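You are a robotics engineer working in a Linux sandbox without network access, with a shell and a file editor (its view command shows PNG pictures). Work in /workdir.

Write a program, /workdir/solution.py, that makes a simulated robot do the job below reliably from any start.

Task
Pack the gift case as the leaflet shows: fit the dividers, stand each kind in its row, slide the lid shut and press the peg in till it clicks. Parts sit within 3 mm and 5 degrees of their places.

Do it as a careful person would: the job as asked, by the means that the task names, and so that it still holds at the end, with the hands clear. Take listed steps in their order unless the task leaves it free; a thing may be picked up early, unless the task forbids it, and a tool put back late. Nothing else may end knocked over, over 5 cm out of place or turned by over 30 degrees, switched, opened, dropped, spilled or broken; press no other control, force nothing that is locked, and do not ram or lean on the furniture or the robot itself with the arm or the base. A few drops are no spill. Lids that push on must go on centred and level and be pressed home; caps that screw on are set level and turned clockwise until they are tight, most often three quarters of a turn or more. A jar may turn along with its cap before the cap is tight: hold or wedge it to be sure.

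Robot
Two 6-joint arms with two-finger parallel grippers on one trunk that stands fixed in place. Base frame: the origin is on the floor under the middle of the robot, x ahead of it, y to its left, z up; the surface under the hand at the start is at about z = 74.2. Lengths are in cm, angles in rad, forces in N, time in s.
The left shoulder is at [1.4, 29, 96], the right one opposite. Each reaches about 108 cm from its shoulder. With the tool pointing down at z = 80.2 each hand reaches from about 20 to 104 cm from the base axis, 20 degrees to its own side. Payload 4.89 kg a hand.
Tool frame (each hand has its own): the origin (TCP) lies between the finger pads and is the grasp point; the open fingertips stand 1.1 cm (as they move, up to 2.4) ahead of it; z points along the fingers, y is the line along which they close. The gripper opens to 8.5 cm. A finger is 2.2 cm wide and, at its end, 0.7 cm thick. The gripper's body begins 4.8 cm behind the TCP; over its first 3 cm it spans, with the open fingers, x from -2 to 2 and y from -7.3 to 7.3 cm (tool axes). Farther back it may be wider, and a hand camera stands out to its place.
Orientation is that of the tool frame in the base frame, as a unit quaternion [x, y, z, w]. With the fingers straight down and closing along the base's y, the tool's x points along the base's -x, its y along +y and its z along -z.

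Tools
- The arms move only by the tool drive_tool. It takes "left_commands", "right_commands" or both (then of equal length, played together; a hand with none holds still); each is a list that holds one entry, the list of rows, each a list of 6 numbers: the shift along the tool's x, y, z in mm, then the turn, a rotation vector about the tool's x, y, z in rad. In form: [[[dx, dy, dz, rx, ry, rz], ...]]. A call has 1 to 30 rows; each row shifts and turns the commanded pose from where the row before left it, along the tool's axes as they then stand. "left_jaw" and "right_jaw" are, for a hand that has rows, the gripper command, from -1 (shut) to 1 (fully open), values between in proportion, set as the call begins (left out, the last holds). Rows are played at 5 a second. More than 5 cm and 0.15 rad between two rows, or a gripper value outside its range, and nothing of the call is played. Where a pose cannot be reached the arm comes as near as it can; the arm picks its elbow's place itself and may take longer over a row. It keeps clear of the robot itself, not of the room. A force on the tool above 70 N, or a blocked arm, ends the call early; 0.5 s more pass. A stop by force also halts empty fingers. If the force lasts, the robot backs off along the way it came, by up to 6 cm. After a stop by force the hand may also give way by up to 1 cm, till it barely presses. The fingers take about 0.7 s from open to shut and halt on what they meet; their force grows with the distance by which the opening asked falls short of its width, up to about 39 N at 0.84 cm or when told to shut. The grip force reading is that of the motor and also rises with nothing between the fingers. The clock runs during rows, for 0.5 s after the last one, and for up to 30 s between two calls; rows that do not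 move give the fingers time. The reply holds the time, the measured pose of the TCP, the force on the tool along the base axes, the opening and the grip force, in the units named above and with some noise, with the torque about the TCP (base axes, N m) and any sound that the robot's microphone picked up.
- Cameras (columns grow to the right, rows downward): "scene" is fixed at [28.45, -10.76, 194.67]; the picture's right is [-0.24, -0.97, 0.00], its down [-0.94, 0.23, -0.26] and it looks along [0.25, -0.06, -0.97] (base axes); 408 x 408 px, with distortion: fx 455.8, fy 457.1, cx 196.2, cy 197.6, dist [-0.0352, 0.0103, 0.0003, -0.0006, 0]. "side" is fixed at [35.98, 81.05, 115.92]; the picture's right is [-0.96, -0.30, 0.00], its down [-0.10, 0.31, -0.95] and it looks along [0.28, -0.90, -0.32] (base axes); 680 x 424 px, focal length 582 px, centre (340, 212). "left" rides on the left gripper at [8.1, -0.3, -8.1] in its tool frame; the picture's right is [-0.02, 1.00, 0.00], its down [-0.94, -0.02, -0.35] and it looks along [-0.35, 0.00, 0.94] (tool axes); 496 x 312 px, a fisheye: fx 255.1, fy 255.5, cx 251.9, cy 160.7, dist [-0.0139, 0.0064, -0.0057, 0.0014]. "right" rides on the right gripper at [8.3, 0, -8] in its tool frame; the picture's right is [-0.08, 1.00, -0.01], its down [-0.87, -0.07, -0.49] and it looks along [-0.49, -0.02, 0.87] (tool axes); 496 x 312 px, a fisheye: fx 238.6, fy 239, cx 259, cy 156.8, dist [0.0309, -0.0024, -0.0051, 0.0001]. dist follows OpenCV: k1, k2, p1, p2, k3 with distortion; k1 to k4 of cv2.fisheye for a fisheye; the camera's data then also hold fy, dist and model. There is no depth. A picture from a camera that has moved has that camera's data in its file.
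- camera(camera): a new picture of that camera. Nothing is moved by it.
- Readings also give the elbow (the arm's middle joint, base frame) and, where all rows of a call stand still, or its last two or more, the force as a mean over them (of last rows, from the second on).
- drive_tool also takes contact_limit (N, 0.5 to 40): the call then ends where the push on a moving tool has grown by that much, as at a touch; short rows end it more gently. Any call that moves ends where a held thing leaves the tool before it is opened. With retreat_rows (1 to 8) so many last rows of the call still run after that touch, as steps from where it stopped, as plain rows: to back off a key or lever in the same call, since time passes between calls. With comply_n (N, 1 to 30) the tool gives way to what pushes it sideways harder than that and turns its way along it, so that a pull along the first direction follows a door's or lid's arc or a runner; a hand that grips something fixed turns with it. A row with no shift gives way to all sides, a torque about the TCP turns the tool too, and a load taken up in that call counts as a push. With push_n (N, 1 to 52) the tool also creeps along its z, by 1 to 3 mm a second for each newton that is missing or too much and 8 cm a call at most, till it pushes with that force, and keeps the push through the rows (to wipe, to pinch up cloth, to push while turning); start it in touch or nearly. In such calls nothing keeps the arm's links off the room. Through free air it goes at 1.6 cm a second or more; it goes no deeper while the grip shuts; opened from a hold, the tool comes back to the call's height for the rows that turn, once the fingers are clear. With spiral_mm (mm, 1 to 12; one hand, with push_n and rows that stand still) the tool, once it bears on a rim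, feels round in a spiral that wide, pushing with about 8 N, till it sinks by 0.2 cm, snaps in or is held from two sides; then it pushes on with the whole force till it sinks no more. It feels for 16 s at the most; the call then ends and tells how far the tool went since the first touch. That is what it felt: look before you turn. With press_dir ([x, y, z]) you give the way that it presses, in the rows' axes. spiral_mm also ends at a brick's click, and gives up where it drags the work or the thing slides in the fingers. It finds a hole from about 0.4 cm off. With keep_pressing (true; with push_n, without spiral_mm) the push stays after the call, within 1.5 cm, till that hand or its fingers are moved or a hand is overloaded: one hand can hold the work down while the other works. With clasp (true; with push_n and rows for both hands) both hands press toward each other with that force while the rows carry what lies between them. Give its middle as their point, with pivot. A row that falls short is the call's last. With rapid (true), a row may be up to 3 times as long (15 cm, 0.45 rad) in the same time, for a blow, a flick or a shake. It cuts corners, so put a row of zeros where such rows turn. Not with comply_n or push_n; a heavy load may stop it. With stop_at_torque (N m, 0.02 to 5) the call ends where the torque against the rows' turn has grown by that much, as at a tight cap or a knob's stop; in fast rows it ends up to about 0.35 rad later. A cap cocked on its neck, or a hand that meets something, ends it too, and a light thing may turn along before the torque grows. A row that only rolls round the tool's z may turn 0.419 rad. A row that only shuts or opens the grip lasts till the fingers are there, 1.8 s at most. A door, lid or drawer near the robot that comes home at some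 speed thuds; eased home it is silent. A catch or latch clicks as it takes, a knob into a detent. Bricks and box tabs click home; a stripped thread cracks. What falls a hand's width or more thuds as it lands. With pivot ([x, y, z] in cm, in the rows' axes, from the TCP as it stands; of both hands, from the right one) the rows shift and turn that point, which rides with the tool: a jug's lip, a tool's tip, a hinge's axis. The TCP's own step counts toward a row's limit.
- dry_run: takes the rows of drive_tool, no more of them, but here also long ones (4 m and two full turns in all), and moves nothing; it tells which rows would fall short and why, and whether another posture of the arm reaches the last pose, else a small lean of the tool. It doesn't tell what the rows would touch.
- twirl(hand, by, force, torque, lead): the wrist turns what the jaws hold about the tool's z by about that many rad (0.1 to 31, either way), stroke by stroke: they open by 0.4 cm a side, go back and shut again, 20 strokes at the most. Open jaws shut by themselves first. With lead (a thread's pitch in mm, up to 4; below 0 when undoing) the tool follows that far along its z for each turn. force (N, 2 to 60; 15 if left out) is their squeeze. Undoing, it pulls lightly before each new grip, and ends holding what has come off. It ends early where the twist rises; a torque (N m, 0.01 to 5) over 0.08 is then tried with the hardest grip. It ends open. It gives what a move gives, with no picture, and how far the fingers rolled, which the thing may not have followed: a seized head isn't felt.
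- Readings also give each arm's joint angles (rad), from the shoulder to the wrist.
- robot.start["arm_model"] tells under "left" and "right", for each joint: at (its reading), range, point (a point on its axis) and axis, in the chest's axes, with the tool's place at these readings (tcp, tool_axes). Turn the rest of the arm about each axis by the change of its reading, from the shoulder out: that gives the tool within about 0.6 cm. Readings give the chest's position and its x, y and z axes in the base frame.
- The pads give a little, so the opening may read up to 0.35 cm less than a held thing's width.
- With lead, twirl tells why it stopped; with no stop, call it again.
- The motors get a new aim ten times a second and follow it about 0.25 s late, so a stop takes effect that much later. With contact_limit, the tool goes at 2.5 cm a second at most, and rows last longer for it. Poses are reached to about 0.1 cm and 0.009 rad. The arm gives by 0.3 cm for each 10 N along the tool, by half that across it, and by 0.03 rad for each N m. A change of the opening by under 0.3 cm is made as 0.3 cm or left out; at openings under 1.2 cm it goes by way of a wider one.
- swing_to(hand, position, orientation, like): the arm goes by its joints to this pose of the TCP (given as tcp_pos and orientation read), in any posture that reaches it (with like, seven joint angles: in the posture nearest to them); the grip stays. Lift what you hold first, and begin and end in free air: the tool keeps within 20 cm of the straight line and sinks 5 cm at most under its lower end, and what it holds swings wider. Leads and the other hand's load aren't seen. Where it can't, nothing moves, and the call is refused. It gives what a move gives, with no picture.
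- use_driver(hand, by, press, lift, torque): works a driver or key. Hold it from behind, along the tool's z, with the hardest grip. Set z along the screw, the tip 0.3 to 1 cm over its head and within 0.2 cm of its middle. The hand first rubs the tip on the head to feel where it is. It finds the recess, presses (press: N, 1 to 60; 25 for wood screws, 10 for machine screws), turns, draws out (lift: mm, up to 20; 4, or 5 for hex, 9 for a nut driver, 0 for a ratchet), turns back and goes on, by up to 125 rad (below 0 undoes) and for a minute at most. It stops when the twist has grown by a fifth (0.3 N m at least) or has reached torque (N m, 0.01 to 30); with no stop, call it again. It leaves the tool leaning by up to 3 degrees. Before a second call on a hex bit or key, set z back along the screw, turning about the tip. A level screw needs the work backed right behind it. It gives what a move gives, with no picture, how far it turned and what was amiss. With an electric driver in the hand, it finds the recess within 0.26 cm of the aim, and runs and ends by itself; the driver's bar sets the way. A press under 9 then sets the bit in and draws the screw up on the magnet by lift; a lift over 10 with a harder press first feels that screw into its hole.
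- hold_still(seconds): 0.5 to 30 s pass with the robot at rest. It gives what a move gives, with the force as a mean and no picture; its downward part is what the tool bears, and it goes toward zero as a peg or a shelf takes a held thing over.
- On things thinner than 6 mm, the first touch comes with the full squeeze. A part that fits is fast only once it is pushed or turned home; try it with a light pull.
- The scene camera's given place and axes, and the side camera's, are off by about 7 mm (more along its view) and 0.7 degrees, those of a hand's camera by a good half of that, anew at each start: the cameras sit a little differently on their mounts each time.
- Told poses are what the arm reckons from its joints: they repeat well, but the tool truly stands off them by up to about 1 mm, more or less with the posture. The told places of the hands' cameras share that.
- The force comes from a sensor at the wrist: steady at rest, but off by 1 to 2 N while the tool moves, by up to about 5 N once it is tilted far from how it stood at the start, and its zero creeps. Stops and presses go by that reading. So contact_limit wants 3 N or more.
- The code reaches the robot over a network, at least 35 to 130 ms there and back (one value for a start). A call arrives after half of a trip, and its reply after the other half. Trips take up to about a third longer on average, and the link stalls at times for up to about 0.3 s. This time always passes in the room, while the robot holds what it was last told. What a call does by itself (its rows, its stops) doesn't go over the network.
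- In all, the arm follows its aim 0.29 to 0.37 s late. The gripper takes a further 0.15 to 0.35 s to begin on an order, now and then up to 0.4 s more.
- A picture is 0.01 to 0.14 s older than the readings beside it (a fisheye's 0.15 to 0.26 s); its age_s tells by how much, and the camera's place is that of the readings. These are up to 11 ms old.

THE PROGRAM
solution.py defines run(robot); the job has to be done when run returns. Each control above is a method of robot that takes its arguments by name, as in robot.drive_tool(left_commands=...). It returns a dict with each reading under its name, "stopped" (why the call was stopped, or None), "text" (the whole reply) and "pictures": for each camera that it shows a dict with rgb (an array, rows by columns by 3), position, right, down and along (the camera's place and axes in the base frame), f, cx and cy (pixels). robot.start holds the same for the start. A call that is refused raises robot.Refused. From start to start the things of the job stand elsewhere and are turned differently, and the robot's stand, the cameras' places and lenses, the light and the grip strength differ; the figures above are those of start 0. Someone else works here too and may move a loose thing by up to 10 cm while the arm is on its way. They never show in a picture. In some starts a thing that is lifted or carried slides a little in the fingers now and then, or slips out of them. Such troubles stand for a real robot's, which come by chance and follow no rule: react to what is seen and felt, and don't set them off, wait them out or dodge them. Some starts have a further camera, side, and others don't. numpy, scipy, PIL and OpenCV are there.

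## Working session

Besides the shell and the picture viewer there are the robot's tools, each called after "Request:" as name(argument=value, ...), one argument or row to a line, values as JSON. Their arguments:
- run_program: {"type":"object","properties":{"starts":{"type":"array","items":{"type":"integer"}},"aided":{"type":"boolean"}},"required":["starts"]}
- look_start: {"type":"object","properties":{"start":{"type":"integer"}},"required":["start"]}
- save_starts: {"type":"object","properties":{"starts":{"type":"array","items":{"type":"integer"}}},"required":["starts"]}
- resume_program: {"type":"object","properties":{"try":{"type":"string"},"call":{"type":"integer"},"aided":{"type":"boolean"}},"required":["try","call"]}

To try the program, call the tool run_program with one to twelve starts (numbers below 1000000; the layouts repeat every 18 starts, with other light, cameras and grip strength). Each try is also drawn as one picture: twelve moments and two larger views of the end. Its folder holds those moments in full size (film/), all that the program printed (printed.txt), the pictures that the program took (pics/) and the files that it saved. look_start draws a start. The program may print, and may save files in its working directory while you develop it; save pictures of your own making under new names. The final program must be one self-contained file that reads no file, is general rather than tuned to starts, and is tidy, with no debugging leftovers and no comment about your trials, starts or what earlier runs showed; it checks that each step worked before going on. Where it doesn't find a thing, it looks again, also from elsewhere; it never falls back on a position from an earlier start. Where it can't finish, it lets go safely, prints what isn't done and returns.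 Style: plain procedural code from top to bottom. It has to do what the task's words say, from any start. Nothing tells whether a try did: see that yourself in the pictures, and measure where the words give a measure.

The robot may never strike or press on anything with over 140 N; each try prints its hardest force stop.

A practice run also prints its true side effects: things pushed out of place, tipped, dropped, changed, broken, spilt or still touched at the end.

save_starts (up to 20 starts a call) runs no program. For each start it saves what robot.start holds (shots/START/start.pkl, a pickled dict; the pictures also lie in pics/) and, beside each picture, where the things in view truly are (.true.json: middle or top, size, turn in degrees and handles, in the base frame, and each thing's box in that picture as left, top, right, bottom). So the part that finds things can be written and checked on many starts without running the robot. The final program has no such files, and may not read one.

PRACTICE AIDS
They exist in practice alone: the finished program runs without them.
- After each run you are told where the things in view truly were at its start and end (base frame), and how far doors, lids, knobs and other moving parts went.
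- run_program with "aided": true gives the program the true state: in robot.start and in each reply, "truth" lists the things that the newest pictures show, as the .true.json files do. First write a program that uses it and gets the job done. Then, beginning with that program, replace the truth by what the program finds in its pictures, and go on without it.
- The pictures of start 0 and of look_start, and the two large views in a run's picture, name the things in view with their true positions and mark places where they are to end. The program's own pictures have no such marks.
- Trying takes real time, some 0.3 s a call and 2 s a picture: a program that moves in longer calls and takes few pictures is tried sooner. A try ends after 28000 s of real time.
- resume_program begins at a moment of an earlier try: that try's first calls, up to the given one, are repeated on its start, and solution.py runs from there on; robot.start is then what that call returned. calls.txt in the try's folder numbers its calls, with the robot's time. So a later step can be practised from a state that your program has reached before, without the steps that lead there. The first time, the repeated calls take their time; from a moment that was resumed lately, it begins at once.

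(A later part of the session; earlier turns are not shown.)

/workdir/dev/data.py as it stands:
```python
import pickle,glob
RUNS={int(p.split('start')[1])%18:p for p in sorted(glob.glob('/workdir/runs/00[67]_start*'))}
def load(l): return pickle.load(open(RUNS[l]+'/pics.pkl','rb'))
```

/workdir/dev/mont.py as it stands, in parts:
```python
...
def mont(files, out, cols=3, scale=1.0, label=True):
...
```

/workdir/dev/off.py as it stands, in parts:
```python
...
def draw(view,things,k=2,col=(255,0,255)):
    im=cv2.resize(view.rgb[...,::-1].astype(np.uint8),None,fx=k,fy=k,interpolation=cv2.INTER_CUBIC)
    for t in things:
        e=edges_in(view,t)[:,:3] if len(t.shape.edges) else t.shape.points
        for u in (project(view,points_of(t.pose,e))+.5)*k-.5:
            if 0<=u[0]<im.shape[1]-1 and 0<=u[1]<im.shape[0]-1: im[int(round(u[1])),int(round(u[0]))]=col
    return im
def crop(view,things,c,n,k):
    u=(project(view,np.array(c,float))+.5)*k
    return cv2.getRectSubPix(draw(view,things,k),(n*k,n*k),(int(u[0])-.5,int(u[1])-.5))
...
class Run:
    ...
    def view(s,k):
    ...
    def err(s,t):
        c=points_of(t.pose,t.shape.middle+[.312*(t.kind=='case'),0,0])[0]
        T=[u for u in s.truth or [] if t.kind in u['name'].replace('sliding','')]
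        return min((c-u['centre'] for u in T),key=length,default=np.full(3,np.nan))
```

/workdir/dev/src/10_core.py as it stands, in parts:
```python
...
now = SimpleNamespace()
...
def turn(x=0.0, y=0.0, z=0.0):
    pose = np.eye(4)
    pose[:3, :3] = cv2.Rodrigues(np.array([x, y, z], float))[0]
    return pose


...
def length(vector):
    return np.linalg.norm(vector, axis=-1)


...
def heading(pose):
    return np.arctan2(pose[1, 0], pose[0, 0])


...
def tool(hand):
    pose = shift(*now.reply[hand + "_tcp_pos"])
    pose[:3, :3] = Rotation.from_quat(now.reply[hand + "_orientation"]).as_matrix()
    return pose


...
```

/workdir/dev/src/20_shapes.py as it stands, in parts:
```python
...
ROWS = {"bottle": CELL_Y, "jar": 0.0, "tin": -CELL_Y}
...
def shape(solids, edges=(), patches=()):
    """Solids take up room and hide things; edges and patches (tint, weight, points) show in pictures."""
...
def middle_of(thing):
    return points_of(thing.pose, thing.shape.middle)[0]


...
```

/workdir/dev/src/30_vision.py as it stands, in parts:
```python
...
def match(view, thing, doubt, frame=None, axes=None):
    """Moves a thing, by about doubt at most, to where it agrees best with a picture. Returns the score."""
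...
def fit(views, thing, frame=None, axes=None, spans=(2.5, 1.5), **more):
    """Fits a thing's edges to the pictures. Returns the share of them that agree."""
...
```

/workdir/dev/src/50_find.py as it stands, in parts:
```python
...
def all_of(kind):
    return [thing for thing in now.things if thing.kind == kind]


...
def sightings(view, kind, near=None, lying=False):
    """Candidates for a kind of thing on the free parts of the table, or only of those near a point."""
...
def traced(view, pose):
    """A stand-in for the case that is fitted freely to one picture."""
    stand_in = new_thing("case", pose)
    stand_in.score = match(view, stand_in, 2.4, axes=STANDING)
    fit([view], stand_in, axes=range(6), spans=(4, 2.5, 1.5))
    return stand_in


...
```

View /workdir/v/a.png

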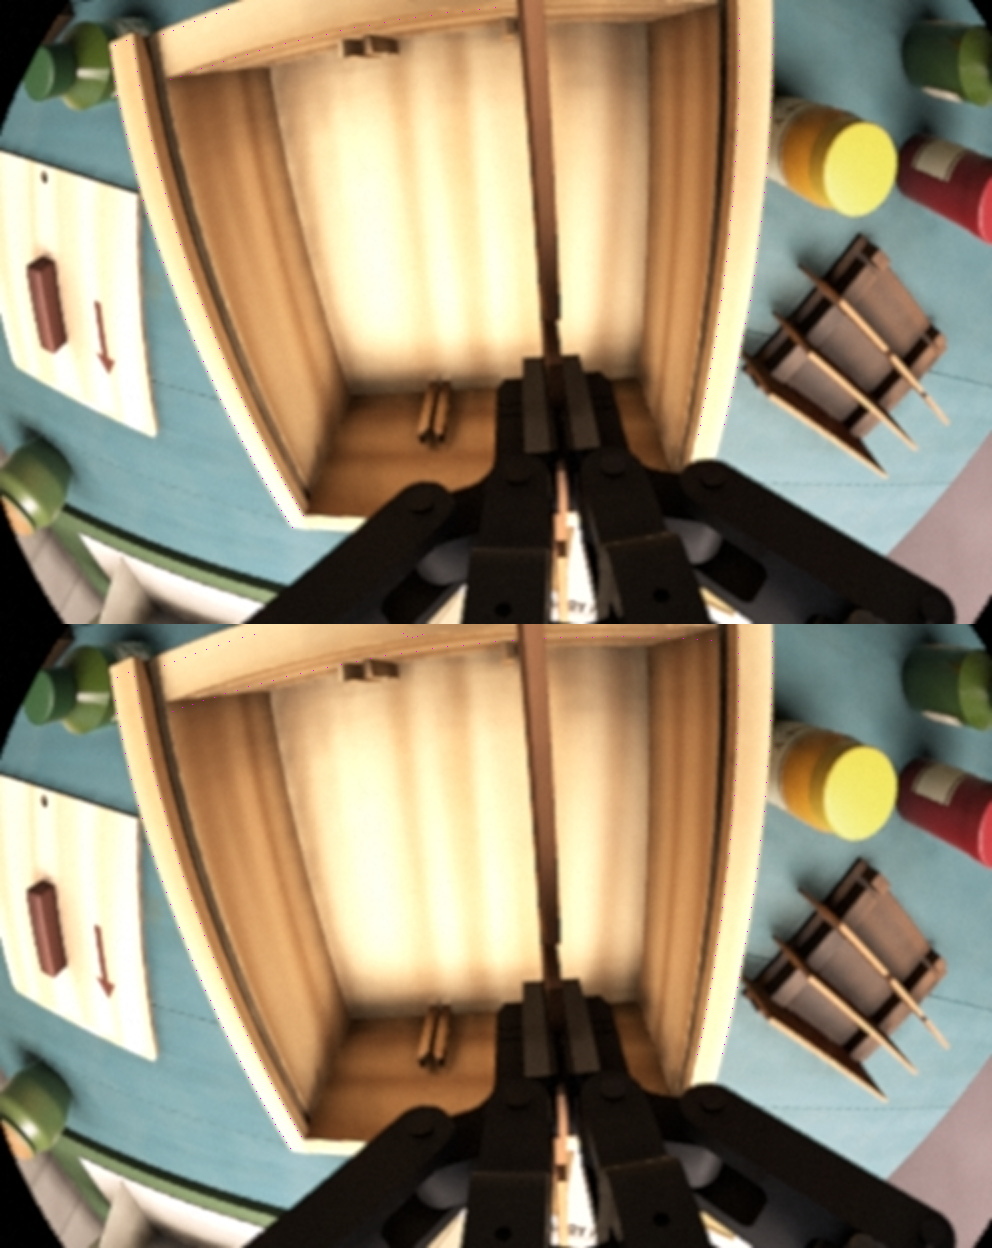

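```bash
cd /workdir && cat > dev/t15.py <<'E'
exec(open('/workdir/dev/off.py').read())
R=Run('009_start1'); ims=[]
for k in (44,45,55,59,60,65,74,75,85):
    v=R.view(k); ims.append(v.rgb[40:260,130:380,::-1].astype(np.uint8))
mont(ims,'v/a.png',3,1.5)
R=Run('009_start8'); ims=[]
for k in (2,15):
    v=R.view(k)
    for q in range(4):
        t=traced(v,now.case.pose@turn(z=q*np.pi/2)); print(k,q,'%.2f'%t.score,'%.2f'%fit([v],t,axes=range(6),spans=(1.5,)),np.degrees(heading(t.pose)),t.pose[:3,3])
for k in range(2,16):
    v=R.view(k); T=[traced(v,now.case.pose@turn(z=q*np.pi/2)) for q in range(4)]
    print(k,np.array([t.score for t in T]),np.array([fit([v],t,axes=range(6),spans=(1.5,)) for t in T]))
E
python3 dev/t15.py
```

```text
2 0 0.93 0.52 171.05140605894545 [65.59  0.6  73.47]
2 1 0.79 0.45 -99.32388676768116 [65.75 -0.9  74.27]
2 2 0.83 0.42 -9.501717225215282 [66.87  0.5  73.16]
2 3 0.74 0.39 80.44344540169041 [65.43  1.56 75.06]
15 0 0.98 0.40 170.03651382929155 [65.17  0.75 72.56]
15 1 1.08 0.47 -99.15453862670041 [65.77 -4.08 71.25]
15 2 0.97 0.16 -14.822822756582951 [66.09  0.64 70.5 ]
15 3 1.09 0.47 80.81685718247346 [65.71 -4.46 71.25]
2 [0.93 0.79 0.83 0.74] [0.52 0.45 0.42 0.39]
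3 [0.85 0.81 0.73 0.67] [0.44 0.46 0.32 0.26]
4 [0.92 0.79 0.82 0.67] [0.52 0.47 0.42 0.38]
5 [0.79 0.66 0.71 0.53] [0.49 0.42 0.38 0.26]
6 [0.81 0.75 0.82 0.77] [0.46 0.45 0.45 0.42]
7 [0.89 0.77 0.78 0.75] [0.41 0.38 0.28 0.38]
8 [1.09 0.94 1.   0.86] [0.52 0.47 0.47 0.4 ]
9 [1.28 1.02 1.12 0.95] [0.63 0.48 0.55 0.42]
10 [1.22 0.87 1.09 0.91] [0.58 0.42 0.42 0.43]
11 [1.29 1.04 1.15 0.94] [0.58 0.49 0.44 0.37]
12 [1.16 1.02 1.07 0.75] [0.54 0.47 0.5  0.29]
13 [1.07 0.81 0.92 0.78] [0.6  0.47 0.38 0.42]
14 [1.25 0.98 1.12 0.85] [0.59 0.45 0.47 0.31]
15 [0.98 1.08 0.97 1.09] [0.4  0.47 0.16 0.47]
```

View /workdir/v/a.png

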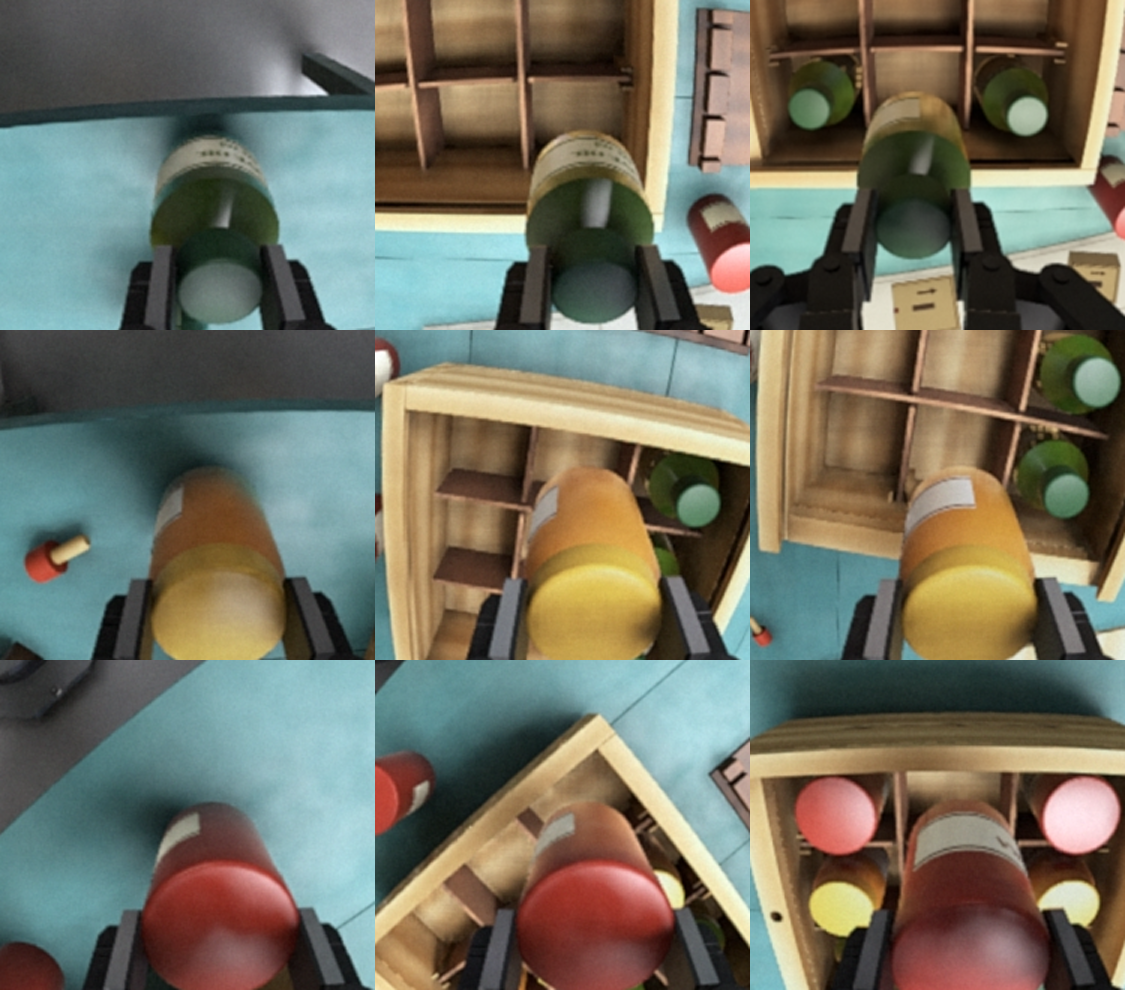

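```bash
cd /workdir && cat > dev/t15.py <<'E'
exec(open('/workdir/dev/off.py').read())
R=Run('009_start8'); ims=[]
for k in (2,9):
    v=R.view(k); print(now.case.pose[:3,3],R.err(now.case))
    t=traced(v,now.case.pose@turn(z=np.pi/2))
    im=draw(v,[t],1); ims+=[im,np.uint8(255*np.dstack([v.tints['table'],v.tints['pale'],v.tints['pale']]))]
mont(ims,'v/a.png',2,1.2)
E
python3 dev/t15.py
```

```text
[63.23 -0.92 74.2 ] [-4.18 -1.47  1.01]
[63.23 -0.92 74.2 ] [-4.18 -1.47  1.01]
```

View /workdir/v/a.png

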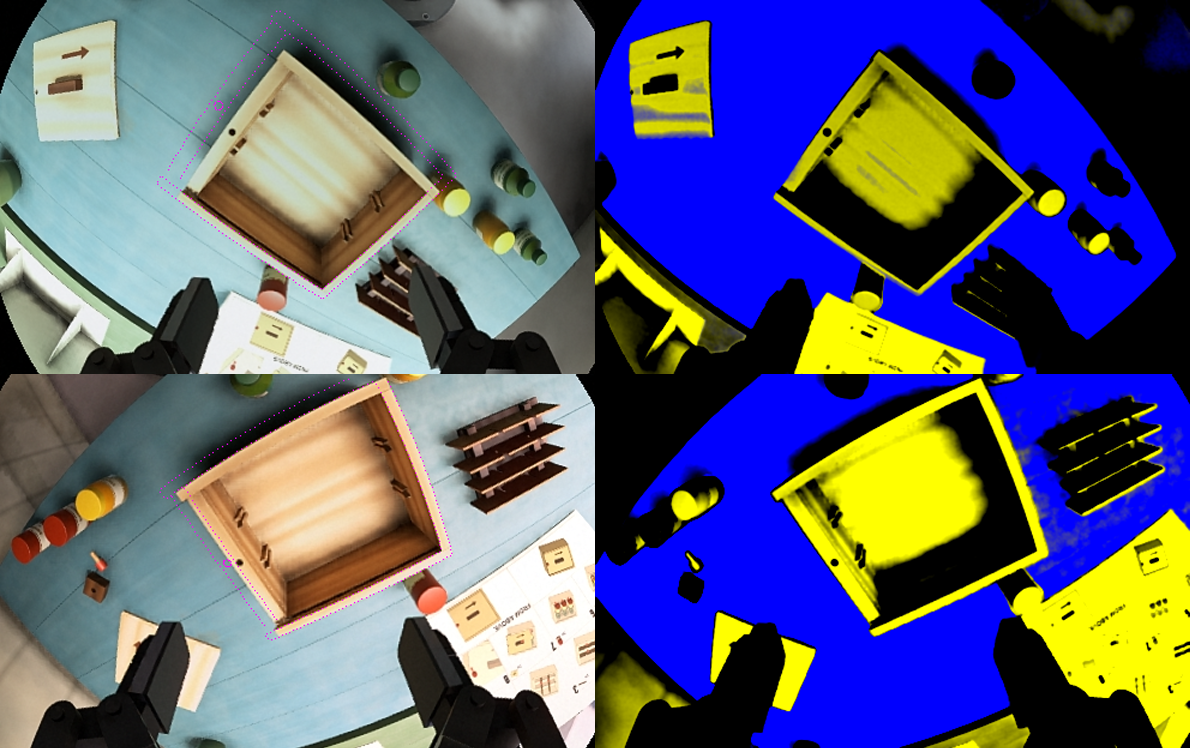

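```bash
cd /workdir
cat > dev/t15.py <<'E'
exec(open('/workdir/dev/off.py').read())
R=Run('009_start1'); v=R.view(len(R.pics)-1)
rack=all_of('rack')[0]; print(rack.pose[:3,3],np.degrees(heading(rack.pose))); now.things.remove(rack)
for t in sightings(v,'rack')[:4]: print(t.score,t.pose[:3,3],np.degrees(heading(t.pose)))
print([u for u in R.truth if 'stand' in u['name']])
ims=[]
for k in (46,51,56,61,66,71,76,81,86):
    v=R.view(k); t=min([t for t in now.things if t.kind in ROWS and t.packed],key=lambda t:length((t.pose-tool(v.camera))[:2,3]))
    P=t.shape.patches; t.shape.patches=(); p=t.pose
    s=match(v,t,1.0); f=fit([v],t); print(k,t.kind,'%.2f %.2f'%(s,f),R.err(t)); t.shape.patches=P
    ims.append(crop(v,[t],middle_of(t)+[0,0,3],130,2))
v=R.view(45); ims.append(cv2.resize(v.rgb[20:150,300:430,::-1].astype(np.uint8),None,fx=2,fy=2))
mont(ims,'v/a.png',5,1)
E
python3 dev/t15.py
```

```text
[72.53 30.88 74.38] 91.36682182279652
0.9417705134655021 [71.58 33.4  74.38] 90.69746570399575
0.8933902987132541 [71.59 30.55 74.38] 91.72533233901602
0.7579089638596457 [70.49 34.68 74.38] 92.88929078324988
0.679338712859918 [72.92 33.54 74.38] 73.9193745043353
[]
46 bottle 0.75 0.73 [ 0.04 -0.08 -0.04]
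51 bottle 0.75 0.80 [-0.    0.01 -0.04]
56 bottle 0.75 0.72 [0.01 0.03 0.  ]
61 jar 0.80 0.84 [-0.05  0.05 -0.04]
66 jar 0.81 0.82 [-0.04  0.03 -0.09]
71 jar 0.78 0.74 [ 0.02  0.03 -0.07]
76 tin 0.77 0.73 [-0.    0.01 -0.04]
81 tin 0.84 0.79 [0.04 0.01 0.01]
86 tin 0.76 0.76 [ 0.06  0.01 -0.05]
```

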